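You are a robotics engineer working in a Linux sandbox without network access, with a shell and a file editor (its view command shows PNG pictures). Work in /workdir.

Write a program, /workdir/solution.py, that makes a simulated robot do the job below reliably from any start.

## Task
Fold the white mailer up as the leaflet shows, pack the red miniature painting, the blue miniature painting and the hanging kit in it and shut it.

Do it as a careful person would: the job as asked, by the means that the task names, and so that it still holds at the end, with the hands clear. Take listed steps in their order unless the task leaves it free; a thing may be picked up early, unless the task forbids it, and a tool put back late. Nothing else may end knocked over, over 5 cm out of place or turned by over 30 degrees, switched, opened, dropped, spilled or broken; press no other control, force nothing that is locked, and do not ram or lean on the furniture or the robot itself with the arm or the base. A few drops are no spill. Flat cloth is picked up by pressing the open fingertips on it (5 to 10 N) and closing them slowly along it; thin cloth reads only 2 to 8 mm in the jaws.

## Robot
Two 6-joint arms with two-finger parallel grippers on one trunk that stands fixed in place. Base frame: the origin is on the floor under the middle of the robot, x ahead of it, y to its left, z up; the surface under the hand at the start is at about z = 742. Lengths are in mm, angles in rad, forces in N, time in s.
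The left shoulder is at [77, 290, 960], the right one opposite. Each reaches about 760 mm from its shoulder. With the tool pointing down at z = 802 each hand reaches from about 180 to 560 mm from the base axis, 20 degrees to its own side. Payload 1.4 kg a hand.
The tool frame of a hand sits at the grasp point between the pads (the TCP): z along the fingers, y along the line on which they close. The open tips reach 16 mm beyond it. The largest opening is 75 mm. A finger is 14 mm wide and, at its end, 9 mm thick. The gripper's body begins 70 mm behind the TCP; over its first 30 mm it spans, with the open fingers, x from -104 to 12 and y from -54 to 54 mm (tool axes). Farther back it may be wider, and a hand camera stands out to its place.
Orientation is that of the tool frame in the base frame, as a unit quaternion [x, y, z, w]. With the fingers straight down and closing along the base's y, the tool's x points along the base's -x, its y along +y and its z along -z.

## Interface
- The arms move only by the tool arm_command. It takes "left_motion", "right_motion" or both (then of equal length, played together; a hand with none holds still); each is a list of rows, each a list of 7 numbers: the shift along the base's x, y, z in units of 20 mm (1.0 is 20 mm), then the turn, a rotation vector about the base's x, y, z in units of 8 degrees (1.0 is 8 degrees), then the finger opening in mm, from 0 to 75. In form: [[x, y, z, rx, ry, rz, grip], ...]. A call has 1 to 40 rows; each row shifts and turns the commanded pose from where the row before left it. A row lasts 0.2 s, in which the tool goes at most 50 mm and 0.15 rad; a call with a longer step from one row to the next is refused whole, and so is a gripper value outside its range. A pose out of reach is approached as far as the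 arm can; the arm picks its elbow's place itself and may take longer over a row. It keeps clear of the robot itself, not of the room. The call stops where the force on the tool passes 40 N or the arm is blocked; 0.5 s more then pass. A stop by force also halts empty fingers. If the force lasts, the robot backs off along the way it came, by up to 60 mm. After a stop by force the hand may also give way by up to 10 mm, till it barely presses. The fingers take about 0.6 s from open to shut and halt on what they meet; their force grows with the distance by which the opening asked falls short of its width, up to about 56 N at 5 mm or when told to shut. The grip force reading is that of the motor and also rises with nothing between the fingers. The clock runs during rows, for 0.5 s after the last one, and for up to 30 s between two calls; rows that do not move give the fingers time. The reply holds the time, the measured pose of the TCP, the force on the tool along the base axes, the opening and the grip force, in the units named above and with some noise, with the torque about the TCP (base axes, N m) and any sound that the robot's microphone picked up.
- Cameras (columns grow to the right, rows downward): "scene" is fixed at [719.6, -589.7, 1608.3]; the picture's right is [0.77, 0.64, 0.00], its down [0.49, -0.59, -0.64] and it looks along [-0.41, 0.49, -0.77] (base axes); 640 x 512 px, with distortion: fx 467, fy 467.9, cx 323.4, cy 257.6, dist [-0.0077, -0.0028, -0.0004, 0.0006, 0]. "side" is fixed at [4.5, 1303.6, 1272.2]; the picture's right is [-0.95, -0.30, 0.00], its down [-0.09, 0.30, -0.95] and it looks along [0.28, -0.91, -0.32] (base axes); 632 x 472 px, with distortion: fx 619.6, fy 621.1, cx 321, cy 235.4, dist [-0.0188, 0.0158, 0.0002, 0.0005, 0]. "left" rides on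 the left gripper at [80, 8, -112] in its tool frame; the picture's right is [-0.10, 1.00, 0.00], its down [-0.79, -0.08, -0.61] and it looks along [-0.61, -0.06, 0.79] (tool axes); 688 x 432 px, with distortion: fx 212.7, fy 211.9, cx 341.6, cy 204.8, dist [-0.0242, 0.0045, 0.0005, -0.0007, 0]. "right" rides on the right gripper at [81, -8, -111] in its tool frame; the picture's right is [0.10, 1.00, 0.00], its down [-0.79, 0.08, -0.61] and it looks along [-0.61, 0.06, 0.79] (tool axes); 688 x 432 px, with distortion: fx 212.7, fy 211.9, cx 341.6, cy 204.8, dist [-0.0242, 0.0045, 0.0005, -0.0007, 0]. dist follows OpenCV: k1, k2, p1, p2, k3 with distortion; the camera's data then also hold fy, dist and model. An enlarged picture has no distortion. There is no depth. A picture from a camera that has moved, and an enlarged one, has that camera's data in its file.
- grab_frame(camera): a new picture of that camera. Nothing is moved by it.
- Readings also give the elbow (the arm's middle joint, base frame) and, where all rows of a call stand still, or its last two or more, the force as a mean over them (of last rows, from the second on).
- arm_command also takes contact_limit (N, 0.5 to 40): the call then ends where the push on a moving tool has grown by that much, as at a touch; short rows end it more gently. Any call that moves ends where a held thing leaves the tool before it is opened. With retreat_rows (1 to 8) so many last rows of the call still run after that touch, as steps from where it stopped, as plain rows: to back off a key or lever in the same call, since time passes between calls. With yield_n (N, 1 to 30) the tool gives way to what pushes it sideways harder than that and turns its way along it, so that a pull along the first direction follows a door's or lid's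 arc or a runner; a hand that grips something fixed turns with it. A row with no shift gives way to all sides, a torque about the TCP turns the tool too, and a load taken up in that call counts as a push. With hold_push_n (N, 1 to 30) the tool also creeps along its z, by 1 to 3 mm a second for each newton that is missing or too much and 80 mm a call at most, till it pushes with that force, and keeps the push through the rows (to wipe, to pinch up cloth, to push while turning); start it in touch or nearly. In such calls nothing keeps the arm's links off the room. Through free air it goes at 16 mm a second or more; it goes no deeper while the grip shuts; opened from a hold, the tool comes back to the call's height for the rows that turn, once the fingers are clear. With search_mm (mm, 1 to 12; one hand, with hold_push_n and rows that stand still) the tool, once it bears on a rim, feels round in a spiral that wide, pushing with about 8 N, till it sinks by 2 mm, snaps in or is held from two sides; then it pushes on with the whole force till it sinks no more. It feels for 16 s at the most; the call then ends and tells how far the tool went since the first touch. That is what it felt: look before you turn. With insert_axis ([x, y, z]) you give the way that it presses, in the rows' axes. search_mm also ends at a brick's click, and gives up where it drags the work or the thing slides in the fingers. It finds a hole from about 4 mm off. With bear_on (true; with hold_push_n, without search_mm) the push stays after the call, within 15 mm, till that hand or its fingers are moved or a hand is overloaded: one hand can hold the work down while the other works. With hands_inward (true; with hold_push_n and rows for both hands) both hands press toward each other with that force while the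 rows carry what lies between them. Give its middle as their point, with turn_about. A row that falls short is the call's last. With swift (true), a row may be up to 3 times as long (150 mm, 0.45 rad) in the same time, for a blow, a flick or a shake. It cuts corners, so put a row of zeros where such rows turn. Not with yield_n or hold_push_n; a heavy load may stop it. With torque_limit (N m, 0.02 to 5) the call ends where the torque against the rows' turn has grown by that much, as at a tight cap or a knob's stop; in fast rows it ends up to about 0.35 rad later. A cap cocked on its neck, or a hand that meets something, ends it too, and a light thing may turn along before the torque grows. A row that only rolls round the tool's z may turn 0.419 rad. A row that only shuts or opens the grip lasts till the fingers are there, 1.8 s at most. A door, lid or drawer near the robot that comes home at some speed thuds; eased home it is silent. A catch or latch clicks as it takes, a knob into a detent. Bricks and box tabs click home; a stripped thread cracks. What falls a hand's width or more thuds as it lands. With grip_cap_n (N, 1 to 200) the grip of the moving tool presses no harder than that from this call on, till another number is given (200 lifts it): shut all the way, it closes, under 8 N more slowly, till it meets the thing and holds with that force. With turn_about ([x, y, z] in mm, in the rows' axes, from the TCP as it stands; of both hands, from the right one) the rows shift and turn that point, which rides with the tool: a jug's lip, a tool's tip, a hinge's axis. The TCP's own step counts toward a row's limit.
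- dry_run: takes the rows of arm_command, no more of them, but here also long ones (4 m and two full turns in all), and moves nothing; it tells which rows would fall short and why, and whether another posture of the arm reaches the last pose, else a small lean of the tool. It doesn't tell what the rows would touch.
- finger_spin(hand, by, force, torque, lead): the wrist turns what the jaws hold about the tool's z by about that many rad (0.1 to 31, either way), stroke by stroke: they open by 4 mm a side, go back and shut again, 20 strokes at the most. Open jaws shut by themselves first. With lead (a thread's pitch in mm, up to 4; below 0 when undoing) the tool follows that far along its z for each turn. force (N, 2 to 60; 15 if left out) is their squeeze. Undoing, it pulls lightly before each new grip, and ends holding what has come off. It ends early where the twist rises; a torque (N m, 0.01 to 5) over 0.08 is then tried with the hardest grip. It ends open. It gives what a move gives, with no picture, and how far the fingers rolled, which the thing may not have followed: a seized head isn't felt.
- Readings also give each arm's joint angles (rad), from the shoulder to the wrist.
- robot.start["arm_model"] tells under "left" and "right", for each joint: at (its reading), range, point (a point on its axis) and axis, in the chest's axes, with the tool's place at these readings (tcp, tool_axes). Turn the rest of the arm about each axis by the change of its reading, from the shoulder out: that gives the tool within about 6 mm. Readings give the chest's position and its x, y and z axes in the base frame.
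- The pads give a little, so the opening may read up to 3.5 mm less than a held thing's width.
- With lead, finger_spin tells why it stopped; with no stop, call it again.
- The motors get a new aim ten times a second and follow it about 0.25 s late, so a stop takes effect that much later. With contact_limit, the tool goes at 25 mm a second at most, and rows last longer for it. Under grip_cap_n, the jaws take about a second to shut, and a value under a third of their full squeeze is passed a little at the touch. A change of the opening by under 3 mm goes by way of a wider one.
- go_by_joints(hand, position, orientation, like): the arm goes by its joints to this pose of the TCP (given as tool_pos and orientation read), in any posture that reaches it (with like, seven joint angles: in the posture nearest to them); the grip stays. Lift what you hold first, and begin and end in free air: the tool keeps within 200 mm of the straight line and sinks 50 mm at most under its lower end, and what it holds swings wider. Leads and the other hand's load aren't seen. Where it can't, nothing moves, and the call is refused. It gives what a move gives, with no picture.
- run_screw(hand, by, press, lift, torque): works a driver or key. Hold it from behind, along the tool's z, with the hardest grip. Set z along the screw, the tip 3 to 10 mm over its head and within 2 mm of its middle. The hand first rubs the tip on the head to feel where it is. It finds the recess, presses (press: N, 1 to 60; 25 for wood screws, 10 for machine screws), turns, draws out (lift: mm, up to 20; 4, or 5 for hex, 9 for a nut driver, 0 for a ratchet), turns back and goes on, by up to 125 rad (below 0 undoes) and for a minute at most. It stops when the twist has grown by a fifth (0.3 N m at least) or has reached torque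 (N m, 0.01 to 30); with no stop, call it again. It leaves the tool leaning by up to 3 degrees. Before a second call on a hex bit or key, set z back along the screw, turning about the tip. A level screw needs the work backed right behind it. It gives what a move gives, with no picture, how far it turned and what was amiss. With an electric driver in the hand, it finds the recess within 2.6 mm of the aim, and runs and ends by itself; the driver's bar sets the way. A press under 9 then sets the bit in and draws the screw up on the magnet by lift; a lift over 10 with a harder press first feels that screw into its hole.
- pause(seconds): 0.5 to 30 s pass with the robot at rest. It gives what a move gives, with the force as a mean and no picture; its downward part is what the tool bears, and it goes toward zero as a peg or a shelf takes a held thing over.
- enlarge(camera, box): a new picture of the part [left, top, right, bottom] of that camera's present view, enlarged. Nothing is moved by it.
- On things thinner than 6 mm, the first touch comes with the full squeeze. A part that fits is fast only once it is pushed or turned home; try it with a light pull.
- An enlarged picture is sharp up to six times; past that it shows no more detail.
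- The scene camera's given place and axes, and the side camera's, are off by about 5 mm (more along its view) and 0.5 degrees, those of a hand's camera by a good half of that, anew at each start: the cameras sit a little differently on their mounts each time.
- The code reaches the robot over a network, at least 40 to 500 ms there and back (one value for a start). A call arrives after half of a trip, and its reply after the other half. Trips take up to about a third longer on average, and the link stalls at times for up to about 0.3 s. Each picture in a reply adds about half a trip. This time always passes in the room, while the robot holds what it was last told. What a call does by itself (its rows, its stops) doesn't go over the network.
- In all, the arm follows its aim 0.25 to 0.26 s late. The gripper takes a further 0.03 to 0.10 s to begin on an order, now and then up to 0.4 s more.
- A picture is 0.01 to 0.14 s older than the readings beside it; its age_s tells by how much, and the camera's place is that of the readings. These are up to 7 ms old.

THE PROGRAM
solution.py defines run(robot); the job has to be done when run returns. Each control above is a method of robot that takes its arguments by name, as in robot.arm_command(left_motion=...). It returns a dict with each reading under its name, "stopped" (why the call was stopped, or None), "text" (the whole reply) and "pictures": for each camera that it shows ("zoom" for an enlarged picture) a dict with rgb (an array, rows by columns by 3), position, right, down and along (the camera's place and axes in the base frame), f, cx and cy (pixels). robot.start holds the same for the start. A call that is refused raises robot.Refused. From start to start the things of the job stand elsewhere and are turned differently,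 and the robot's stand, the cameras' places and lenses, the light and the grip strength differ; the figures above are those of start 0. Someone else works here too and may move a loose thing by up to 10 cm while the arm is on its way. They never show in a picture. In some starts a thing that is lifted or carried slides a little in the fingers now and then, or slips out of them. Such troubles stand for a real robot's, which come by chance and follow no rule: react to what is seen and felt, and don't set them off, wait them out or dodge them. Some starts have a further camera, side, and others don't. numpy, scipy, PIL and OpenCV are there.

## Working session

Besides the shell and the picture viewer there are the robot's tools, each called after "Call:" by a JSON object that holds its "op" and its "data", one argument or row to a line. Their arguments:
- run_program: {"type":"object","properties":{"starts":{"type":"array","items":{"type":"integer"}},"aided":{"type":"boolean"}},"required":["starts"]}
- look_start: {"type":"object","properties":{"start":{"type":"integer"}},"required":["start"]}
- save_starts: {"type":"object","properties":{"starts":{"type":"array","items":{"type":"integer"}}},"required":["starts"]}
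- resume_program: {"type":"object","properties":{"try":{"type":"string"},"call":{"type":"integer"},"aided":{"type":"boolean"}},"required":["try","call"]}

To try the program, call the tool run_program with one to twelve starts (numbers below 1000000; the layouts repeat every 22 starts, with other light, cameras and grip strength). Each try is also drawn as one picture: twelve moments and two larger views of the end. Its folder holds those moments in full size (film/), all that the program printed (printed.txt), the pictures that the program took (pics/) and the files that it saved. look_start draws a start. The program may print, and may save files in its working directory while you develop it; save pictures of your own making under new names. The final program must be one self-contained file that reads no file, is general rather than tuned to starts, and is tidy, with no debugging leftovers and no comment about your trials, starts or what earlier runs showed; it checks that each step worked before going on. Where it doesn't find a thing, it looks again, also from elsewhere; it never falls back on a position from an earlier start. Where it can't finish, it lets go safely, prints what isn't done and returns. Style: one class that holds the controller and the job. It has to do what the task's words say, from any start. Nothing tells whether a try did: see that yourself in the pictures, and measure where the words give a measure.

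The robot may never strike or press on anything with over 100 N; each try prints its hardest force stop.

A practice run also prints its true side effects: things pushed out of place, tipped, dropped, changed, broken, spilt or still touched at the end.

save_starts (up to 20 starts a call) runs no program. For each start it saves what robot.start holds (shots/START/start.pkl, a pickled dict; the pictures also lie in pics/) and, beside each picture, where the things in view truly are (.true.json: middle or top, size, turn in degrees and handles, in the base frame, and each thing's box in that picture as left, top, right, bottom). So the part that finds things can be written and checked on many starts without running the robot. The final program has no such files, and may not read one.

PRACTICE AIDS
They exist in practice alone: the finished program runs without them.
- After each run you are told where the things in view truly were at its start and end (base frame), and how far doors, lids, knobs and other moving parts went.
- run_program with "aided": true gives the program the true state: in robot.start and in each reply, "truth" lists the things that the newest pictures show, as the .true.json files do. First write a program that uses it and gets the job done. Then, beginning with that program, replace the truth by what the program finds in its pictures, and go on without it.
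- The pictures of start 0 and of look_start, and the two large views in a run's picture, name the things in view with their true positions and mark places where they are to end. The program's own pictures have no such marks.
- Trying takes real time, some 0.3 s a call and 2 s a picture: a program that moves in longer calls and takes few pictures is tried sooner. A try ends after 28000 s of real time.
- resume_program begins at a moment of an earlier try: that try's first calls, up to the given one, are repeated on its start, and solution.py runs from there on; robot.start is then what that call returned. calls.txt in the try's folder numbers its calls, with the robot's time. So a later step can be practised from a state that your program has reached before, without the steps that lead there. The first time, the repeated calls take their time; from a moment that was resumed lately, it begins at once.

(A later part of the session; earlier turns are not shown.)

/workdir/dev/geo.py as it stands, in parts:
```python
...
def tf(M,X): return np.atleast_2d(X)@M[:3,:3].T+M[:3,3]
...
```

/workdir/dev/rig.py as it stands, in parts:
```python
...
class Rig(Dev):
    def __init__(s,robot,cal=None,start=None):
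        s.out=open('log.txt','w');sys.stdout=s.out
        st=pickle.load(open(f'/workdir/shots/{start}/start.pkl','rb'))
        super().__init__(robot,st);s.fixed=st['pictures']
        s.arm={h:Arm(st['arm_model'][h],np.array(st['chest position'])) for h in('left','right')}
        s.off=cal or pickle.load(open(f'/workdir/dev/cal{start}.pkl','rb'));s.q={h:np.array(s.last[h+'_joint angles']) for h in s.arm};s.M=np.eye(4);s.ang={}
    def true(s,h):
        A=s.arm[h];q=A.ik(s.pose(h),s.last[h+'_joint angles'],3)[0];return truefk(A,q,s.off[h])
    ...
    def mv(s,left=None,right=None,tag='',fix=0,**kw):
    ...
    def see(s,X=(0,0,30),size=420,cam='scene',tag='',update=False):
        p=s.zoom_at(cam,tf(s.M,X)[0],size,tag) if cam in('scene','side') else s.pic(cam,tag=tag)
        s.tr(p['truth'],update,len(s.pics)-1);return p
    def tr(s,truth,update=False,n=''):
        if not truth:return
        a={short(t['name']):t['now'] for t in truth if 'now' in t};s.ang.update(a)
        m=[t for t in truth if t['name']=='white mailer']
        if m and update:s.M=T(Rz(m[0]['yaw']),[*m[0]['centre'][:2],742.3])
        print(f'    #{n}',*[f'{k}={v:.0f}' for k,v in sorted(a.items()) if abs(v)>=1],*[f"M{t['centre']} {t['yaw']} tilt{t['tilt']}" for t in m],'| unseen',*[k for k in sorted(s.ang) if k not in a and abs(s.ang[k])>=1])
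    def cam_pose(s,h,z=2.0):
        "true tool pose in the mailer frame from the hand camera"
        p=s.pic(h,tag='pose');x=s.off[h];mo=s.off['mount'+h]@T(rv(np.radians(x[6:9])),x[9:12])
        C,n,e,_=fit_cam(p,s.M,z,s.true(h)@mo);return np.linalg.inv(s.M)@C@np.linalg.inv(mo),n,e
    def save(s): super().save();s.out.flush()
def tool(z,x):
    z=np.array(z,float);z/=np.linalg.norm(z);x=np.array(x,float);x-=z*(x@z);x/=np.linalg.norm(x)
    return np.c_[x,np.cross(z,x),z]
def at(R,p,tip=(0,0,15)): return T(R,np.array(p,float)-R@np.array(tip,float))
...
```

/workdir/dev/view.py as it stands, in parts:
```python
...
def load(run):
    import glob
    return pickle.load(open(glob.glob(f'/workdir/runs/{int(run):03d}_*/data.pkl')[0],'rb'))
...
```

Call:
{"op": "run_program", "data": {
  "starts": [33],
  "aided": true
}}

```text
start 33: the program ran to its end; ended at 118 s after 79 calls; force stops 0; side effects: art mailer is still touched; picture: runs/010_start33/film.png
truly, at the start (base frame, mm): white mailer middle [418.0, 12.0, 743.0], turned -104.0 degrees; red miniature painting middle [507.0, 312.0, 750.0], turned -134.0 degrees; white mailer inside top [422.0, 11.0, 745.0], turned -104.0 degrees; blue miniature painting middle [572.0, 193.0, 750.0], turned -17.0 degrees; hanging kit middle [402.0, -290.0, 750.0], turned 173.0 degrees; white mailer right front ear middle [301.0, -78.0, 743.0], turned to -0.0 degrees (shut 90.0, open 0.0); white mailer right outer wall middle [387.0, -114.0, 743.0], turned to -0.0 degrees (shut 90.0, open 0.0); white mailer right wall top middle [377.0, -153.0, 743.0], turned to 0.0 degrees (shut 90.0, open 0.0); white mailer front wall middle [328.0, 34.0, 743.0], turned to 0.0 degrees (shut 90.0, open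 0.0); white mailer right inner wall middle [368.0, -191.0, 743.0], turned to 0.0 degrees (shut 90.0, open 0.0); white mailer right back ear middle [479.0, -122.0, 743.0], turned to 0.0 degrees (shut 90.0, open 0.0); white mailer back wall middle [508.0, -11.0, 743.0], turned to -0.0 degrees (shut 90.0, open 0.0); white mailer left front ear middle [356.0, 146.0, 743.0], turned to -0.0 degrees (shut 90.0, open 0.0); white mailer left outer wall middle [449.0, 138.0, 743.0], turned to -0.0 degrees (shut 90.0, open 0.0); white mailer right lid wing middle [570.0, -138.0, 743.0], turned to 0.0 degrees (shut 90.0, open 0.0); white mailer left back ear middle [534.0, 102.0, 743.0], turned to 0.0 degrees (shut 90.0, open 0.0)
truly, at the end (base frame, mm): white mailer middle [416.0, 1.0, 743.0], turned -101.0 degrees; red miniature painting middle [507.0, 312.0, 750.0], turned -134.0 degrees; white mailer inside top [420.0, 0.0, 745.0], turned -101.0 degrees; blue miniature painting middle [572.0, 193.0, 750.0], turned -17.0 degrees; hanging kit middle [402.0, -290.0, 750.0], turned 173.0 degrees; white mailer right wall top middle [383.0, -166.0, 744.0], turned to 0.0 degrees (shut 90.0, open 0.0); white mailer right outer wall middle [391.0, -127.0, 743.0], turned to 0.0 degrees (shut 90.0, open 0.0); white mailer right inner wall middle [375.0, -204.0, 744.0], turned to -0.0 degrees (shut 90.0, open 0.0); white mailer left outer wall middle [442.0, 128.0, 743.0], turned to 0.0 degrees (shut 90.0, open 0.0); white mailer back wall middle [508.0, -18.0, 743.0], turned to 0.0 degrees (shut 90.0, open 0.0); white mailer front wall middle [325.0, 19.0, 744.0], turned to 0.1 degrees (shut 90.0, open 0.0); white mailer right front ear middle [304.0, -94.0, 744.0], turned to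 0.1 degrees (shut 90.0, open 0.0); white mailer left back ear middle [529.0, 96.0, 743.0], turned to 0.0 degrees (shut 90.0, open 0.0); white mailer right back ear middle [483.0, -130.0, 744.0], turned to 0.1 degrees (shut 90.0, open 0.0); white mailer left front ear middle [349.0, 132.0, 744.0], turned to 0.0 degrees (shut 90.0, open 0.0); white mailer left wall top middle [450.0, 167.0, 744.0], turned to 0.0 degrees (shut 90.0, open 0.0)
truly, parts that move: white mailer right front ear turns from 90 (shut) to 0 (open) degrees: -0 at the start, -0 to 0.1 on the way, 0.1 at the end; white mailer right outer wall turns from 90 (shut) to 0 (open) degrees: -0 at the start, -0 to -0 on the way, 0 at the end; white mailer right wall top turns from 90 (shut) to 0 (open) degrees: 0 at the start, 0 to 0.1 on the way, 0 at the end; white mailer front wall turns from 90 (shut) to 0 (open) degrees: 0 at the start, 0 to 0.1 on the way, 0.1 at the end; white mailer right inner wall turns from 90 (shut) to 0 (open) degrees: 0 at the start, 0 to 0 on the way, -0 at the end; white mailer right back ear turns from 90 (shut) to 0 (open) degrees: 0 at the start, 0 to 0.1 on the way, 0.1 at the end; white mailer back wall turns from 90 (shut) to 0 (open) degrees: -0 at the start, -0 to -0 on the way, 0 at the end; white mailer left front ear turns from 90 (shut) to 0 (open) degrees: -0 at the start, -0 to -0 on the way, 0 at the end
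```

```bash
cd /workdir; N=200 ./v all 4 420 | grep -v "\] up \|\] tilt\|\] down"| cut -c1-200
```

```text
/workdir/runs/010_start33
    # M[418.0, 12.0, 743.0] -104.0 tilt0 | unseen
  IK short right 31.5 [0.62 1.27 0.   0.63 1.54 1.87 0.88]
  IK short right 16.7 [0.62 1.28 0.   0.66 1.54 1.87 0.88]
  IK short right 8.3 [0.62 1.29 0.   0.67 1.54 1.87 0.88]
  IK short right 8.3 [0.62 1.29 0.   0.67 1.54 1.87 0.88]
  IK short right 37.2 [0.62 1.26 0.   0.61 1.54 1.87 0.88]
[93.3] above r:[215.     0.48  57.84] e[-0.65  0.33 -0.62] F[ 1.09 -1.07 -1.1 ] w75.3  
[98.8] above l:[-27.45   0.07  39.19] e[-1.48 -0.28  2.47] F[-0.8  -2.98  0.8 ] w0.1 r:[215.67  -0.05  38.6 ] e[-1.71  0.51  2.25] F[ 0.29 -0.75  0.4 ] w75.3  
[101.5] hold l:[-27.55   2.03  17.3 ] e[-1.01  2.04 53.63] F[-6.29 -6.62 18.7 ] w0.1 r:[214.08   0.47  23.41] e[-1.49  0.37  9.87] F[ 0.56 -0.99  4.3 ] w75.3  
[104.8] in r:[202.29  -1.79  19.12] e[23.84 -1.85  6.71] F[ 6.3  -3.38  6.2 ] w75.3  
    tip [[239.69  -1.68   2.89]]
    #0 M[416.0, 1.0, 743.0] -101.0 tilt0 | unseen
[106.7] up1 r:[201.14  -1.64  19.48] e[22.64 -1.74  1.01] F[ 4.85 -3.74  3.6 ] w75.3  
    tip [[238.42  -1.65   2.96]]
    #1 M[416.0, 1.0, 743.0] -101.0 tilt0 | unseen
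[108.3] up5 r:[192.6   -4.29  21.52] e[14.09 -4.39 -1.19] F[1.07 2.33 0.6 ] w75.3  
    tip [[229.31  -4.43   3.78]]
    #2 M[416.0, 1.0, 743.0] -101.0 tilt0 | unseen
[110.0] up9 r:[185.15  -5.55  24.06] e[ 6.64 -5.63 -2.89] F[ 0.87  1.04 -0.6 ] w75.3  
    tip [[221.42  -5.7    5.44]]
    #3 M[416.0, 1.0, 743.0] -101.0 tilt0 | unseen
[111.8] up14 r:[182.9   -1.36  28.69] e[ 4.33 -1.47 -3.48] F[ 0.22  0.36 -1.1 ] w75.3  
    tip [[218.99  -1.35   9.72]]
    #4 M[416.0, 1.0, 743.0] -101.0 tilt0 | unseen
[114.1] up22 r:[181.03   0.64  36.55] e[ 2.43  0.52 -3.78] F[-0.85  0.51 -2.5 ] w75.3  
    tip [[217.01   0.74  17.38]]
    #5 M[416.0, 1.0, 743.0] -101.0 tilt0 | unseen
[117.9] up40 r:[170.41   0.26  54.63] e[ 1.83  0.15 -3.7 ] F[-0.6   3.25 -2.3 ] w75.3  
    tip [[206.39   0.42  35.45]]
    #6 M[416.0, 1.0, 743.0] -101.0 tilt0 | unseen
```

```bash
cd /workdir; grep "  W " runs/010*/log.txt; python3 - <<'E'
import sys;sys.path.insert(0,'dev')
from view import *
D=load(10)
for t,r,c in D['log']:
    if 'short' in r['text'] or r['stopped']: print(t,[l for l in r['text'].split('\n') if 'short' in l])
E
```

```text
   W 75 0 0 tip [-0.38 -1.27  2.79] up [ 0.  0. -1.] 0.0
   W 75 5 0 tip [-0.87  0.26  3.35] up [-0.    0.09 -1.  ] 0.5
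   W 75 12 0 tip [-0.94 -0.51  4.6 ] up [-0.    0.21 -0.98] 1.6
   W 75 25 0 tip [-0.82  0.5   6.42] up [-0.    0.42 -0.91] 3.1
   W 75 45 0 tip [-2.01  1.16  8.74] up [-0.    0.71 -0.7 ] 3.6
   W 75 60 0 tip [-3.19  2.73  9.92] up [-0.01  0.88 -0.48] 3.4
   W 75 -25 0 tip [-3.05  0.39  5.98] up [ 0.   -0.37 -0.93] 1.5
   W 75 10 20 tip [-2.94  1.58  6.22] up [-0.34  0.22 -0.91] 2.9
   W 75 10 45 tip [-6.13  2.54  8.68] up [-0.7   0.22 -0.68] 2.0
   W 75 10 60 tip [-5.68  2.66 14.1 ] up [-0.85  0.21 -0.48] 9.9
   W 75 10 -15 tip [-3.87 -0.34  5.62] up [ 0.25  0.22 -0.94] 2.0
   W 75 10 -30 tip [-3.69 -1.57 10.19] up [ 0.49  0.22 -0.84] 4.2
   W 0 0 0 tip [-2.79  0.38  5.29] up [ 0.    0.05 -1.  ] -0.2
   W 0 30 0 tip [-3.12  0.12  6.97] up [-0.    0.55 -0.84] 2.0
   W 0 60 0 tip [-3.13 -0.66 10.62] up [-0.01  0.9  -0.44] 6.0
tilt -25 0 ['right hand out of reach, approached as far as the arm can: row 13 (row 13: joint 4 at its end (1 is at the shoulder); short by 1.0 mm and 0.052 rad)']
```

```bash
cd /workdir; cat > solution.py <<'E'
import sys; sys.path.insert(0,'/workdir/dev')
from rig import *
def run(robot):
    d=Rig(robot,None,33); d.tr(robot.start['truth'],True)
    try: job(d)
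    finally: d.save()
def job(d):
    RL=tool([.5,0,-1],[0,-1,0])
    RR=Ry(6)@tool([0,0,-1],[0,-1,0]); tip=(0,-37.5,16)
    d.mv(left=(at(RL,[-20,0,25]),0),right=at(RR,[250,0,25],tip),fix=1,tag='above')
    d.mv(left=at(RL,[-20,0,-50]),right=at(RR,[250,0,-5],tip),tag='hold',step=8)
    def rep(): print('    tip',tf(np.linalg.inv(d.M)@d.true('right'),tip));d.see(cam='right')
    for pre in (20,35,50):
        d.mv(right=at(RR,[244-pre,0,-5],tip),tag='in',step=3);rep()
        for z in (1,5,9,14,22):
            d.mv(right=at(RR,[244-pre,0,z],tip),tag=f'up{z}',step=1.5);rep()
        if max(d.ang.values())>3:break
        d.mv(right=at(RR,[250,0,22],tip),tag='back',fix=1)
        d.mv(right=at(RR,[250,0,-5],tip),tag='down',step=8)
    d.mv(right=at(RR,[215,0,45],tip),tag='arc',step=3);rep()
    d.mv(right=at(RR,[190,0,70],tip),tag='arc',step=3);rep()
    d.mv(right=at(RR,[260,0,70],tip),tag='off',step=10);rep()
E
```

```text
(no output)
```

Call:
{"op": "run_program", "data": {
  "starts": [33],
  "aided": true
}}

```text
start 33: the program ran to its end; ended at 30 s after 21 calls; force stops 0; side effects: art mailer is still touched; picture: runs/011_start33/film.png
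truly, at the start (base frame, mm): white mailer middle [418.0, 12.0, 743.0], turned -104.0 degrees; red miniature painting middle [507.0, 312.0, 750.0], turned -134.0 degrees; white mailer inside top [422.0, 11.0, 745.0], turned -104.0 degrees; blue miniature painting middle [572.0, 193.0, 750.0], turned -17.0 degrees; hanging kit middle [402.0, -290.0, 750.0], turned 173.0 degrees; white mailer right front ear middle [301.0, -78.0, 743.0], turned to -0.0 degrees (shut 90.0, open 0.0); white mailer right outer wall middle [387.0, -114.0, 743.0], turned to -0.0 degrees (shut 90.0, open 0.0); white mailer right wall top middle [377.0, -153.0, 743.0], turned to 0.0 degrees (shut 90.0, open 0.0); white mailer front wall middle [328.0, 34.0, 743.0], turned to 0.0 degrees (shut 90.0, open 0.0); white mailer right inner wall middle [368.0, -191.0, 743.0], turned to 0.0 degrees (shut 90.0, open 0.0); white mailer right back ear middle [479.0, -122.0, 743.0], turned to 0.0 degrees (shut 90.0, open 0.0); white mailer back wall middle [508.0, -11.0, 743.0], turned to -0.0 degrees (shut 90.0, open 0.0); white mailer left front ear middle [356.0, 146.0, 743.0], turned to -0.0 degrees (shut 90.0, open 0.0); white mailer left outer wall middle [449.0, 138.0, 743.0], turned to -0.0 degrees (shut 90.0, open 0.0); white mailer right lid wing middle [570.0, -138.0, 743.0], turned to 0.0 degrees (shut 90.0, open 0.0); white mailer left back ear middle [534.0, 102.0, 743.0], turned to 0.0 degrees (shut 90.0, open 0.0)
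truly, at the end (base frame, mm): white mailer middle [420.0, 9.0, 743.0], turned -104.0 degrees; red miniature painting middle [507.0, 312.0, 750.0], turned -134.0 degrees; white mailer inside top [423.0, 8.0, 745.0], turned -104.0 degrees; blue miniature painting middle [572.0, 193.0, 750.0], turned -17.0 degrees; hanging kit middle [402.0, -290.0, 750.0], turned 173.0 degrees; white mailer right inner wall middle [370.0, -194.0, 744.0], turned to -0.2 degrees (shut 90.0, open 0.0); white mailer back wall middle [510.0, -13.0, 743.0], turned to 0.0 degrees (shut 90.0, open 0.0); white mailer front wall middle [330.0, 31.0, 744.0], turned to 0.1 degrees (shut 90.0, open 0.0); white mailer right wall top middle [379.0, -156.0, 744.0], turned to -0.3 degrees (shut 90.0, open 0.0); white mailer left outer wall middle [451.0, 135.0, 744.0], turned to 0.1 degrees (shut 90.0, open 0.0); white mailer right outer wall middle [389.0, -117.0, 744.0], turned to 0.3 degrees (shut 90.0, open 0.0); white mailer left back ear middle [536.0, 99.0, 744.0], turned to 0.0 degrees (shut 90.0, open 0.0); white mailer left front ear middle [358.0, 143.0, 744.0], turned to 0.0 degrees (shut 90.0, open 0.0); white mailer left wall top middle [460.0, 174.0, 744.0], turned to -0.0 degrees (shut 90.0, open 0.0); white mailer right front ear middle [303.0, -81.0, 744.0], turned to -0.0 degrees (shut 90.0, open 0.0); white mailer right back ear middle [481.0, -124.0, 744.0], turned to 0.0 degrees (shut 90.0, open 0.0)
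truly, parts that move: white mailer right front ear turns from 90 (shut) to 0 (open) degrees: -0 at the start, -0 to -0 on the way, -0 at the end; white mailer right outer wall turns from 90 (shut) to 0 (open) degrees: -0 at the start, -0 to 3.9 on the way, 0.3 at the end; white mailer right wall top turns from 90 (shut) to 0 (open) degrees: 0 at the start, -0.3 to 2.8 on the way, -0.3 at the end; white mailer front wall turns from 90 (shut) to 0 (open) degrees: 0 at the start, 0 to 0.1 on the way, 0.1 at the end; white mailer right inner wall turns from 90 (shut) to 0 (open) degrees: 0 at the start, -0.2 to 2.6 on the way, -0.2 at the end; white mailer right back ear turns from 90 (shut) to 0 (open) degrees: 0 at the start, 0 to 0 on the way, 0 at the end; white mailer back wall turns from 90 (shut) to 0 (open) degrees: -0 at the start, -0 to -0 on the way, 0 at the end; white mailer left front ear turns from 90 (shut) to 0 (open) degrees: -0 at the start, -0 to -0 on the way, 0 at the end
```

```bash
cd /workdir; N=200 ./v all 4 420 | cut -c1-200
```

```text
/workdir/runs/011_start33
    # M[418.0, 12.0, 743.0] -104.0 tilt0 | unseen
[6.2] above l:[-25.4  -0.6  38.7] e[-2.5  2.2  2.2] F[-0.2  3.7 -0.4] w0.1 r:[215.    0.5  44.8] e[-0.3  0.7  1.9] F[-0.8 -0.3  1.1] w75.3  
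[8.9] hold l:[-25.1   2.   17.4] e[ 1.6  2.  53.6] F[-6.5 -5.9 19.5] w0.1 r:[214.4   1.5  20.8] e[0.1 1.5 5.9] F[-0.8  0.1  3. ] w75.3  
[11.4] in r:[206.1   0.   18.2] e[17.8 -0.   4. ] F[ 6.7 -3.   3.4] w75.3  
    tip [[242.9   0.1   0.5]]
    #0 M[419.0, 9.0, 743.0] -104.0 tilt0 | unseen
[13.3] up1 r:[206.1  -0.   18.5] e[17.8 -0.  -1.7] F[4.9 0.4 0.9] w75.3  
    tip [[242.9   0.1   0.9]]
    #1 M[419.0, 9.0, 743.0] -104.0 tilt0 | unseen
[15.0] up5 r:[206.1  -0.2  19.4] e[17.7 -0.3 -4.8] F[ 3.2  2.6 -4. ] w75.3  
    tip [[242.9  -0.1   1.8]]
    #2 M[419.0, 9.0, 743.0] -104.0 tilt0 | unseen
[16.6] up9 r:[206.4  -0.1  21.8] e[18.  -0.2 -6.4] F[ 5.   0.1 -0.8] w75.3  
    tip [[243.2   0.    4.2]]
    #3 row=1 M[419.0, 9.0, 743.0] -104.0 tilt0 | unseen
[18.5] up14 r:[206.1  -0.   27.6] e[17.7 -0.1 -5.6] F[ 3.2  0.7 -1.1] w75.3  
    tip [[242.9   0.1  10. ]]
    #4 row=2 rwt=1 M[420.0, 9.0, 743.0] -104.0 tilt0 | unseen
[20.8] up22 r:[205.2  -0.3  35.7] e[16.8 -0.3 -5.5] F[ 3.   1.4 -0.8] w75.3  
    tip [[242.   -0.   18.1]]
    #5 riw=3 row=4 rwt=3 M[420.0, 9.0, 743.0] -104.0 tilt0 | unseen
[23.6] arc r:[184.4  -1.5  62.5] e[ 5.  -1.5 -2. ] F[ 0.3  0.1 -1.1] w75.3  
    tip [[220.4  -1.4  43.4]]
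    #6 M[420.0, 9.0, 743.0] -104.0 tilt0 | unseen
[27.1] arc r:[155.9   2.   87.9] e[ 1.5  1.9 -1.8] F[ 2.3 -1.9 -0.3] w75.3  
    tip [[191.7   2.2  68.5]]
    #7 M[420.0, 9.0, 743.0] -104.0 tilt0 | unseen
[29.5] off r:[223.9  -0.5  88.2] e[-0.4 -0.5 -1.5] F[-1.7  2.  -1.1] w75.3  
    tip [[259.7  -0.7  68.8]]
    #8 M[420.0, 9.0, 743.0] -104.0 tilt0 | unseen
```

```bash
cd /workdir; cat > solution.py <<'E'
import sys; sys.path.insert(0,'/workdir/dev')
from rig import *
def run(robot):
    d=Rig(robot,None,33); d.tr(robot.start['truth'],True)
    try: job(d)
    finally: d.save()
def job(d):
    RL=tool([.2,0,-1],[0,-1,0])
    R0=tool([0,0,-1],[1,0,0]); tip=(0,37.5,16)
    def P(a,r,t): return at(Rx(t)@R0,[40,-56.5-r*np.cos(np.radians(a)),1+r*np.sin(np.radians(a))],tip)
    def rep(): print('    tip',tf(np.linalg.inv(d.M)@d.true('right'),tip));d.see(cam='right')
    d.mv(left=(at(RL,[-135,-10,25]),0),right=at(Rx(7)@R0,[40,-136,20],tip),fix=1,tag='above')
    d.mv(left=at(RL,[-135,-10,-40]),right=at(Rx(7)@R0,[40,-136,-4],tip),tag='hold',step=8)
    d.mv(right=P(-5,50,7),tag='in',step=3);rep()
    for a,t in ((8,10),(16,22),(25,35),(40,35)):
        d.mv(right=P(a,50,t),tag=f'a{a}',step=1.5,turn=.04);rep()
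    a0=40
    for a in (60,90,110,130,150):
        d.mv(right=[P(x,55,35 if x<100 else 35) for x in np.arange(a0,a+1,10)],tag=f'a{a}',step=10);rep()
        a0=max(20,a-70)
        d.mv(right=[P(x,55,35) for x in np.arange(a,a0-1,-10)],tag=f'back',step=10);rep()
    d.r.pause(seconds=20);rep();d.see()
E
```

```text
(no output)
```

Call:
{"op": "run_program", "data": {
  "starts": [33],
  "aided": true
}}

```text
start 33: the program ran to its end; ended at 71 s after 36 calls; force stops 0; side effects: art mailer left side is still touched; picture: runs/012_start33/film.png
truly, at the start (base frame, mm): white mailer middle [418.0, 12.0, 743.0], turned -104.0 degrees; red miniature painting middle [507.0, 312.0, 750.0], turned -134.0 degrees; white mailer inside top [422.0, 11.0, 745.0], turned -104.0 degrees; blue miniature painting middle [572.0, 193.0, 750.0], turned -17.0 degrees; hanging kit middle [402.0, -290.0, 750.0], turned 173.0 degrees; white mailer right front ear middle [301.0, -78.0, 743.0], turned to -0.0 degrees (shut 90.0, open 0.0); white mailer right outer wall middle [387.0, -114.0, 743.0], turned to -0.0 degrees (shut 90.0, open 0.0); white mailer right wall top middle [377.0, -153.0, 743.0], turned to 0.0 degrees (shut 90.0, open 0.0); white mailer front wall middle [328.0, 34.0, 743.0], turned to 0.0 degrees (shut 90.0, open 0.0); white mailer right inner wall middle [368.0, -191.0, 743.0], turned to 0.0 degrees (shut 90.0, open 0.0); white mailer right back ear middle [479.0, -122.0, 743.0], turned to 0.0 degrees (shut 90.0, open 0.0); white mailer back wall middle [508.0, -11.0, 743.0], turned to -0.0 degrees (shut 90.0, open 0.0); white mailer left front ear middle [356.0, 146.0, 743.0], turned to -0.0 degrees (shut 90.0, open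 0.0); white mailer left outer wall middle [449.0, 138.0, 743.0], turned to -0.0 degrees (shut 90.0, open 0.0); white mailer right lid wing middle [570.0, -138.0, 743.0], turned to 0.0 degrees (shut 90.0, open 0.0); white mailer left back ear middle [534.0, 102.0, 743.0], turned to 0.0 degrees (shut 90.0, open 0.0)
truly, at the end (base frame, mm): white mailer middle [420.0, 11.0, 743.0], turned -103.0 degrees; red miniature painting middle [507.0, 312.0, 750.0], turned -134.0 degrees; white mailer inside top [424.0, 10.0, 745.0], turned -103.0 degrees; blue miniature painting middle [572.0, 193.0, 750.0], turned -17.0 degrees; hanging kit middle [402.0, -290.0, 750.0], turned 173.0 degrees; white mailer left outer wall middle [450.0, 137.0, 743.0], turned to -0.0 degrees (shut 90.0, open 0.0); white mailer left wall top middle [459.0, 176.0, 743.0], turned to 0.6 degrees (shut 90.0, open 0.0); white mailer left inner wall middle [468.0, 214.0, 744.0], turned to -0.0 degrees (shut 90.0, open 0.0); white mailer left front ear middle [357.0, 144.0, 744.0], turned to 0.0 degrees (shut 90.0, open 0.0); white mailer left back ear middle [535.0, 102.0, 744.0], turned to 0.1 degrees (shut 90.0, open 0.0); white mailer front wall middle [330.0, 32.0, 744.0], turned to 0.3 degrees (shut 90.0, open 0.0); white mailer right front ear middle [304.0, -80.0, 744.0], turned to -0.0 degrees (shut 90.0, open 0.0); white mailer right outer wall middle [390.0, -116.0, 744.0], turned to -0.0 degrees (shut 90.0, open 0.0); white mailer right wall top middle [381.0, -155.0, 744.0], turned to -0.0 degrees (shut 90.0, open 0.0); white mailer back wall middle [510.0, -11.0, 744.0], turned to 0.0 degrees (shut 90.0, open 0.0); white mailer right back ear middle [482.0, -122.0, 744.0], turned to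 -0.0 degrees (shut 90.0, open 0.0)
truly, parts that move: white mailer right front ear turns from 90 (shut) to 0 (open) degrees: -0 at the start, -0 to -0 on the way, -0 at the end; white mailer right outer wall turns from 90 (shut) to 0 (open) degrees: -0 at the start, -0 to -0 on the way, -0 at the end; white mailer right wall top turns from 90 (shut) to 0 (open) degrees: 0 at the start, 0 to 0 on the way, -0 at the end; white mailer front wall turns from 90 (shut) to 0 (open) degrees: 0 at the start, 0 to 0.3 on the way, 0.3 at the end; white mailer right inner wall turns from 90 (shut) to 0 (open) degrees: 0 at the start, 0 to 0 on the way, -0 at the end; white mailer right back ear turns from 90 (shut) to 0 (open) degrees: 0 at the start, 0 to 0 on the way, -0 at the end; white mailer back wall turns from 90 (shut) to 0 (open) degrees: -0 at the start, -0 to -0 on the way, 0 at the end; white mailer left front ear turns from 90 (shut) to 0 (open) degrees: -0 at the start, -0 to -0 on the way, 0 at the end
```

```bash
cd /workdir; N=200 ./v 2,4,7,8,11,12,13,16 4 420 | cut -c1-230
```

```text
/workdir/runs/012_start33
    # M[418.0, 12.0, 743.0] -104.0 tilt0 | unseen
[5.4] above l:[-138.5   -8.5   41. ] e[-0.3  2.2  2. ] F[-0.4  2.4 -0.1] w0.1 r:[  40.  -100.2   40.1] e[-0.6  0.8  2.7] F[-0.2  0.8  1. ] w75.3  
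[8.0] hold l:[-137.8   -8.7   18.3] e[-0.2  1.5 43.6] F[-1.4 -6.6 17.5] w0.1 r:[  38.4 -100.    19.6] e[-1.6  0.7  3.2] F[ 0.4 -0.6  0.6] w75.3  
[10.7] in r:[ 38.8 -94.4  16.4] e[ -0.9 -23.1  -0.3] F[ 2.4 -6.2  1.4] w75.3  
    tip [[  39.1 -131.    -1.5]]
    #0 M[418.0, 12.0, 743.0] -104.0 tilt0 | unseen
[13.6] a8 r:[ 39.3 -94.7  18.1] e[ -0.5 -22.8 -11.9] F[-3.6 -3.1 -3.4] w75.3  
    tip [[  39.6 -130.8   -0.9]]
    #1 M[418.0, 12.0, 743.0] -104.0 tilt0 | unseen
[16.6] a16 r:[ 41.7 -76.3  41.3] e[ 1.7 -0.5 -2.2] F[-2.1  1.5 -0.6] w75.3  
    tip [[  42.  -105.3   12.6]]
    #2 M[420.0, 11.0, 743.0] -103.0 tilt0 | unseen
[19.8] a25 r:[ 41.8 -82.1  55.2] e[ 1.8 -1.7 -1.5] F[-3.1  1.6  0.6] w75.3  
    tip [[  42.2 -103.9   20.8]]
    #3 M[420.0, 11.0, 743.0] -103.0 tilt0 | unseen
[22.6] a40 r:[ 40.7 -76.6  64.6] e[ 0.7 -3.3 -3. ] F[-0.2 -0.5 -0.9] w75.3  
    tip [[ 41.  -98.4  30.2]]
    #4 M[420.0, 11.0, 743.0] -103.0 tilt0 | unseen
[24.3] a60 r:[ 41.8 -65.9  79.5] e[ 1.8 -3.4 -3.6] F[-0.1 -0.1 -1.8] w75.3  
    tip [[ 42.1 -87.5  45. ]]
    #5 M[420.0, 11.0, 743.0] -103.0 tilt0 | unseen
[26.3] back r:[ 40.4 -87.5  57.9] e[ 0.5 -0.8  3.5] F[6.1 0.6 2.4] w75.3  
    tip [[  40.6 -109.3   23.5]]
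    #6 M[420.0, 11.0, 743.0] -103.0 tilt0 | unseen
[29.0] a90 r:[ 41.5 -37.2  90. ] e[ 1.5 -2.2 -0.5] F[-0.3 -0.3 -0.8] w75.3  
    tip [[ 41.6 -58.9  55.5]]
    #7 M[420.0, 11.0, 743.0] -103.0 tilt0 | unseen
[31.7] back r:[ 40.3 -87.6  57.1] e[ 0.3 -0.9  2.7] F[4.  0.2 2. ] w75.3  
    tip [[  40.4 -109.5   22.7]]
    #8 M[420.0, 11.0, 743.0] -103.0 tilt0 | unseen
[34.8] a110 r:[ 41.9 -18.7  88.9] e[ 1.9 -2.4  1.6] F[ 7.3 -4.1  1.9] w75.3  
    tip [[ 42.  -40.3  54.3]]
    #9 M[420.0, 11.0, 743.0] -103.0 tilt0 | unseen
[37.5] back r:[ 39.2 -78.4  74.9] e[-0.7 -1.2  3.9] F[-0.5  0.4  0.2] w75.3  
    tip [[  39.2 -100.1   40.4]]
    #10 M[420.0, 11.0, 743.0] -103.0 tilt0 | unseen
[40.6] a130 r:[41.9 -2.4 79.6] e[ 1.9 -2.7  2. ] F[ 1.  -0.7  2.9] w75.3  
    tip [[ 42.  -23.9  45. ]]
    #11 M[420.0, 11.0, 743.0] -103.0 tilt0 | unseen
[43.3] back r:[ 40.3 -64.4  82.9] e[ 0.3 -1.9 -0.3] F[-1.9  2.1 -0.5] w75.3  
    tip [[ 40.4 -86.1  48.4]]
    #12 M[420.0, 11.0, 743.0] -103.0 tilt0 | unseen
[46.4] a150 r:[41.2 10.4 65.4] e[ 1.3 -2.2  2.4] F[ 4.7 -1.9  1.1] w75.3  
    tip [[ 41.4 -11.1  30.8]]
    #13 M[420.0, 11.0, 743.0] -103.0 tilt0 | unseen
[49.0] back r:[ 39.4 -45.   86.9] e[-0.6 -0.5 -2.8] F[-1.  -0.1 -0.2] w75.3  
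    tip [[ 39.5 -67.   52.6]]
    #14 M[420.0, 11.0, 743.0] -103.0 tilt0 | unseen
    tip [[ 39.5 -67.   52.6]]
    #15 M[420.0, 11.0, 743.0] -103.0 tilt0 | unseen
    #16 M[420.0, 11.0, 743.0] -103.0 tilt0 | unseen
```

View /tmp/v.png

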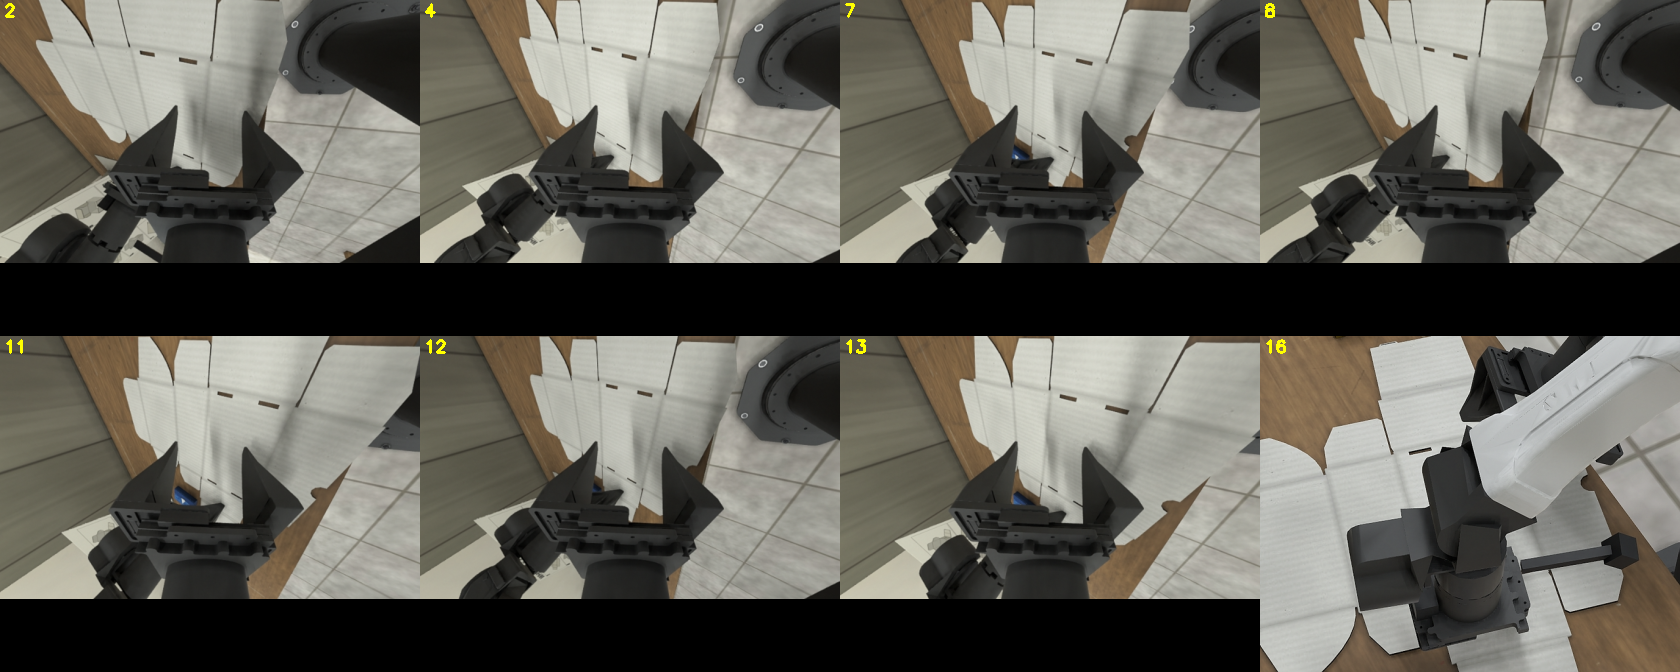

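```bash
cd /workdir; python3 - <<'E'
s=open('dev/rig.py').read()
s=s.replace("    def save(s): super()","""    def locate(s,h):
        C,n,e=s.cam_pose(h);M=s.true(h)@np.linalg.inv(C);yaw=np.degrees(np.arctan2(M[1,0],M[0,0]))
        print('  located',M[:3,3],round(yaw,2),n,round(e,2));s.M=T(Rz(yaw),[*M[:2,3],742.3])
    def drag(s,goal,a=(-130,0),b=(130,0),press=22):
        RL=tool([0,0,-1],[0,-1,0]);M0=s.M.copy();D=np.linalg.inv(M0)@goal
        s.mv(left=(at(RL,[*a,25]),0),right=(at(RL,[*b,25]),0),tag='above')
        s.mv(left=at(RL,[*a,-press]),right=at(RL,[*b,-press]),tag='press',step=10)
        yaw=np.degrees(np.arctan2(D[1,0],D[0,0]));I=[T(Rz(yaw*t),D[:3,3]*t) for t in np.linspace(0,1,9)[1:]]
        s.mv(left=[i@at(RL,[*a,-press]) for i in I],right=[i@at(RL,[*b,-press]) for i in I],tag='drag',step=10)
        s.mv(left=(D@at(RL,[*a,60]),0),right=(D@at(RL,[*b,60]),0),tag='up',step=10);s.M=goal
        s.mv(left=(at(RL,[-150,-40,120]),75),right=(at(RL,[60,-40,120]),75),tag='look');s.locate('right')
    def save(s): super()""")
open('dev/rig.py','w').write(s)
s=open('solution.py').read()
s=s.replace("def job(d):\n","def job(d):\n    d.drag(T(Rz(-90),[450,10,742.3]))\n")
open('solution.py','w').write(s)
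E
```

```text
(no output)
```

Call:
{"op": "run_program", "data": {
  "starts": [33],
  "aided": true
}}

```text
start 33: the program ran to its end; ended at 83 s after 42 calls; force stops 0; side effects: art mailer left side is still touched; picture: runs/013_start33/film.png
truly, at the start (base frame, mm): white mailer middle [418.0, 12.0, 743.0], turned -104.0 degrees; red miniature painting middle [507.0, 312.0, 750.0], turned -134.0 degrees; white mailer inside top [422.0, 11.0, 745.0], turned -104.0 degrees; blue miniature painting middle [572.0, 193.0, 750.0], turned -17.0 degrees; hanging kit middle [402.0, -290.0, 750.0], turned 173.0 degrees; white mailer right front ear middle [301.0, -78.0, 743.0], turned to -0.0 degrees (shut 90.0, open 0.0); white mailer right outer wall middle [387.0, -114.0, 743.0], turned to -0.0 degrees (shut 90.0, open 0.0); white mailer right wall top middle [377.0, -153.0, 743.0], turned to 0.0 degrees (shut 90.0, open 0.0); white mailer front wall middle [328.0, 34.0, 743.0], turned to 0.0 degrees (shut 90.0, open 0.0); white mailer right inner wall middle [368.0, -191.0, 743.0], turned to 0.0 degrees (shut 90.0, open 0.0); white mailer right back ear middle [479.0, -122.0, 743.0], turned to 0.0 degrees (shut 90.0, open 0.0); white mailer back wall middle [508.0, -11.0, 743.0], turned to -0.0 degrees (shut 90.0, open 0.0); white mailer left front ear middle [356.0, 146.0, 743.0], turned to -0.0 degrees (shut 90.0, open 0.0); white mailer left outer wall middle [449.0, 138.0, 743.0], turned to -0.0 degrees (shut 90.0, open 0.0); white mailer right lid wing middle [570.0, -138.0, 743.0], turned to 0.0 degrees (shut 90.0, open 0.0); white mailer left back ear middle [534.0, 102.0, 743.0], turned to 0.0 degrees (shut 90.0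, open 0.0)
truly, at the end (base frame, mm): white mailer middle [434.0, 6.0, 743.0], turned -98.0 degrees; red miniature painting middle [507.0, 312.0, 750.0], turned -134.0 degrees; white mailer inside top [438.0, 6.0, 745.0], turned -98.0 degrees; blue miniature painting middle [572.0, 193.0, 750.0], turned -17.0 degrees; hanging kit middle [402.0, -290.0, 750.0], turned 173.0 degrees; white mailer left outer wall middle [452.0, 135.0, 743.0], turned to -0.0 degrees (shut 90.0, open 0.0); white mailer left wall top middle [458.0, 175.0, 743.0], turned to 0.5 degrees (shut 90.0, open 0.0); white mailer left inner wall middle [463.0, 213.0, 744.0], turned to -0.0 degrees (shut 90.0, open 0.0); white mailer left front ear middle [360.0, 133.0, 744.0], turned to 0.1 degrees (shut 90.0, open 0.0); white mailer front wall middle [342.0, 19.0, 744.0], turned to 1.1 degrees (shut 90.0, open 0.0); white mailer left back ear middle [541.0, 108.0, 744.0], turned to 0.3 degrees (shut 90.0, open 0.0); white mailer right front ear middle [327.0, -95.0, 744.0], turned to 0.0 degrees (shut 90.0, open 0.0); white mailer right outer wall middle [416.0, -122.0, 744.0], turned to -0.0 degrees (shut 90.0, open 0.0); white mailer right wall top middle [410.0, -162.0, 744.0], turned to 0.5 degrees (shut 90.0, open 0.0); white mailer back wall middle [526.0, -7.0, 744.0], turned to -0.0 degrees (shut 90.0, open 0.0); white mailer right back ear middle [509.0, -120.0, 744.0], turned to 0.0 degrees (shut 90.0, open 0.0)
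truly, parts that move: white mailer right front ear turns from 90 (shut) to 0 (open) degrees: -0 at the start, -0 to -0 on the way, 0 at the end; white mailer right outer wall turns from 90 (shut) to 0 (open) degrees: -0 at the start, -0 to -0 on the way, -0 at the end; white mailer right wall top turns from 90 (shut) to 0 (open) degrees: 0 at the start, 0 to 0.6 on the way, 0.5 at the end; white mailer front wall turns from 90 (shut) to 0 (open) degrees: 0 at the start, 0 to 1.2 on the way, 1.1 at the end; white mailer right inner wall turns from 90 (shut) to 0 (open) degrees: 0 at the start, 0 to 0 on the way, -0 at the end; white mailer right back ear turns from 90 (shut) to 0 (open) degrees: 0 at the start, 0 to 0 on the way, 0 at the end; white mailer back wall turns from 90 (shut) to 0 (open) degrees: -0 at the start, -0 to -0 on the way, -0 at the end; white mailer left front ear turns from 90 (shut) to 0 (open) degrees: -0 at the start, -0 to 0.1 on the way, 0.1 at the end
```

```bash
cd /workdir; N=200 ./v 3,5,8,9,12,13,14,17 4 420 | cut -c1-230
```

```text
/workdir/runs/013_start33
    # M[418.0, 12.0, 743.0] -104.0 tilt0 | unseen
[4.5] above l:[-129.6   -0.2   40.6] e[ 0.4 -0.2  0.5] F[-1.8 -9.   0.8] w0.1 r:[129.4  -3.   41.3] e[-0.6 -3.   1.3] F[-0.7 -0.9  0.3] w0.0  
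[6.3] press l:[-129.7    1.    18.8] e[ 0.   1.  25.8] F[-1.3 -4.6 10.8] w0.1 r:[128.4  -0.3  18. ] e[-1.5 -0.2 24.9] F[ 3.4 -4.5 13. ] w0.0  
[8.8] drag l:[-129.7    2.6   19.5] e[ 2.   2.6 26.6] F[0.3 1.8 8.1] w0.1 r:[127.9  22.9  18.3] e[  8.1 -39.6  26.9] F[ 4.6 -9.   9.3] w0.0  
[11.3] up l:[-131.2   -2.3   70.6] e[ 0.7 -2.4 -4.3] F[-0.3 -6.8 -1.2] w0.1 r:[118.9  59.7  71.6] e[-1.4 -3.3 -3.3] F[-0.2 -0.8 -1.2] w0.0  
[12.8] look l:[-149.6  -41.3  131.5] e[ 0.4 -1.3 -3.4] F[ 2.1  6.6 -0.2] w74.6 r:[ 61.4 -39.9 131.7] e[ 1.4  0.1 -3.3] F[-6.6  9.   0.3] w75.1  
  located [428.1   9.  743.8] -100.57 278 0.19
[17.3] above l:[-138.4  -10.2   39.7] e[-0.5 -1.3  1.5] F[ 0.1 -1.8  1. ] w0.0 r:[  40.5 -101.    39.8] e[ 1.6 -1.2 -2. ] F[ 0.3  0.2 -0.5] w75.1  
[19.7] hold l:[-136.7   -8.1   18.5] e[ 0.9  2.1 43.8] F[-2.3 -6.4 18.1] w0.0 r:[ 38.  -99.4  21.1] e[-1.9  1.3  4.5] F[-0.   0.1  2.3] w75.1  
[22.4] in r:[ 40.3 -89.1  18.1] e[  0.5 -17.8   1.4] F[ 3.4 -4.6  2.5] w75.1  
    tip [[  40.5 -125.5   -0.1]]
    #1 M[429.0, 9.0, 743.0] -100.0 tilt0 | unseen
[25.3] a8 r:[ 43.5 -85.6  21.6] e[  3.6 -13.7  -8.2] F[-2.6 -1.1 -0.8] w75.1  
    tip [[  44.  -121.     1.5]]
    #2 M[433.0, 7.0, 744.0] -99.0 tilt0 | unseen
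[28.3] a16 r:[ 42.  -76.6  40. ] e[ 2.  -0.8 -3.6] F[-1.2  0.4 -0.7] w75.1  
    tip [[  42.3 -105.7   11.5]]
    #3 F=1 M[434.0, 7.0, 743.0] -98.0 tilt0 | unseen
[31.4] a25 r:[ 41.5 -80.3  53.6] e[ 1.5 -0.  -3.1] F[0.8 0.5 0.4] w75.1  
    tip [[  41.8 -102.1   19.2]]
    #4 F=1 M[434.0, 7.0, 743.0] -98.0 tilt0 | unseen
[34.2] a40 r:[ 41.1 -74.7  62.6] e[ 1.1 -1.4 -5.2] F[-0.   0.1 -3.9] w75.1  
    tip [[ 41.2 -96.3  28. ]]
    #5 F=1 M[434.0, 7.0, 743.0] -98.0 tilt0 | unseen
[36.0] a60 r:[ 41.9 -62.3  78.5] e[ 1.8  0.2 -4.7] F[ 4.9 -2.9  0.9] w75.1  
    tip [[ 42.2 -83.8  43.9]]
    #6 F=1 M[434.0, 7.0, 743.0] -98.0 tilt0 | unseen
[38.1] back r:[ 40.3 -85.1  54.7] e[0.3 1.5 0.2] F[-0.5  0.7  0.6] w75.1  
    tip [[  40.4 -106.9   20.3]]
    #7 F=1 M[434.0, 7.0, 743.0] -98.0 tilt0 | unseen
[40.8] a90 r:[ 42.2 -36.4  88.9] e[ 2.2 -1.4 -1.6] F[ 4.5 -2.3  0.1] w75.1  
    tip [[ 42.4 -57.8  54.2]]
    #8 F=1 M[434.0, 7.0, 743.0] -98.0 tilt0 | unseen
[43.5] back r:[ 40.1 -85.4  55.8] e[0.2 1.2 1.3] F[ 1.5 -0.3  1.9] w75.1  
    tip [[  40.2 -107.2   21.4]]
    #9 F=1 M[434.0, 7.0, 743.0] -98.0 tilt0 | unseen
[46.7] a110 r:[ 41.7 -18.7  86.6] e[ 1.7 -2.5 -0.7] F[ 2.7 -1.2  1.9] w75.1  
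    tip [[ 41.8 -40.2  52. ]]
    #10 F=1 M[434.0, 7.0, 743.0] -98.0 tilt0 | unseen
[49.4] back r:[ 39.6 -76.1  72.6] e[-0.4  1.   1.5] F[0.4 0.6 0.6] w75.1  
    tip [[ 39.6 -97.8  38.1]]
    #11 F=1 M[434.0, 7.0, 743.0] -98.0 tilt0 | unseen
[52.6] a130 r:[40.7 -0.5 78. ] e[ 0.7 -0.8  0.3] F[ 6.  -1.8  2.2] w75.1  
    tip [[ 40.8 -21.9  43.3]]
    #12 F=1 M[434.0, 7.0, 743.0] -98.0 tilt0 | unseen
[55.3] back r:[ 41.7 -61.9  80.1] e[ 1.7  0.5 -3.2] F[ 1.  -1.1  0.5] w75.1  
    tip [[ 42.  -83.7  45.7]]
    #13 F=1 M[434.0, 7.0, 743.0] -98.0 tilt0 | unseen
[58.5] a150 r:[41.5 10.7 64.3] e[ 1.5 -1.9  1.2] F[ 2.  -2.2  1.6] w75.1  
    tip [[ 41.6 -10.7  29.6]]
    #14 F=1 M[434.0, 7.0, 743.0] -98.0 tilt0 | unseen
[61.2] back r:[ 39.8 -42.9  86. ] e[-0.2  1.5 -3.9] F[-6.6  3.9 -1.9] w75.1  
    tip [[ 39.8 -64.7  51.5]]
    #15 F=1 M[434.0, 7.0, 743.0] -98.0 tilt0 | unseen
    tip [[ 39.8 -64.7  51.5]]
    #16 F=1 M[434.0, 6.0, 743.0] -98.0 tilt0 | unseen
    #17 F=1 M[434.0, 6.0, 743.0] -98.0 tilt0 | unseen
```

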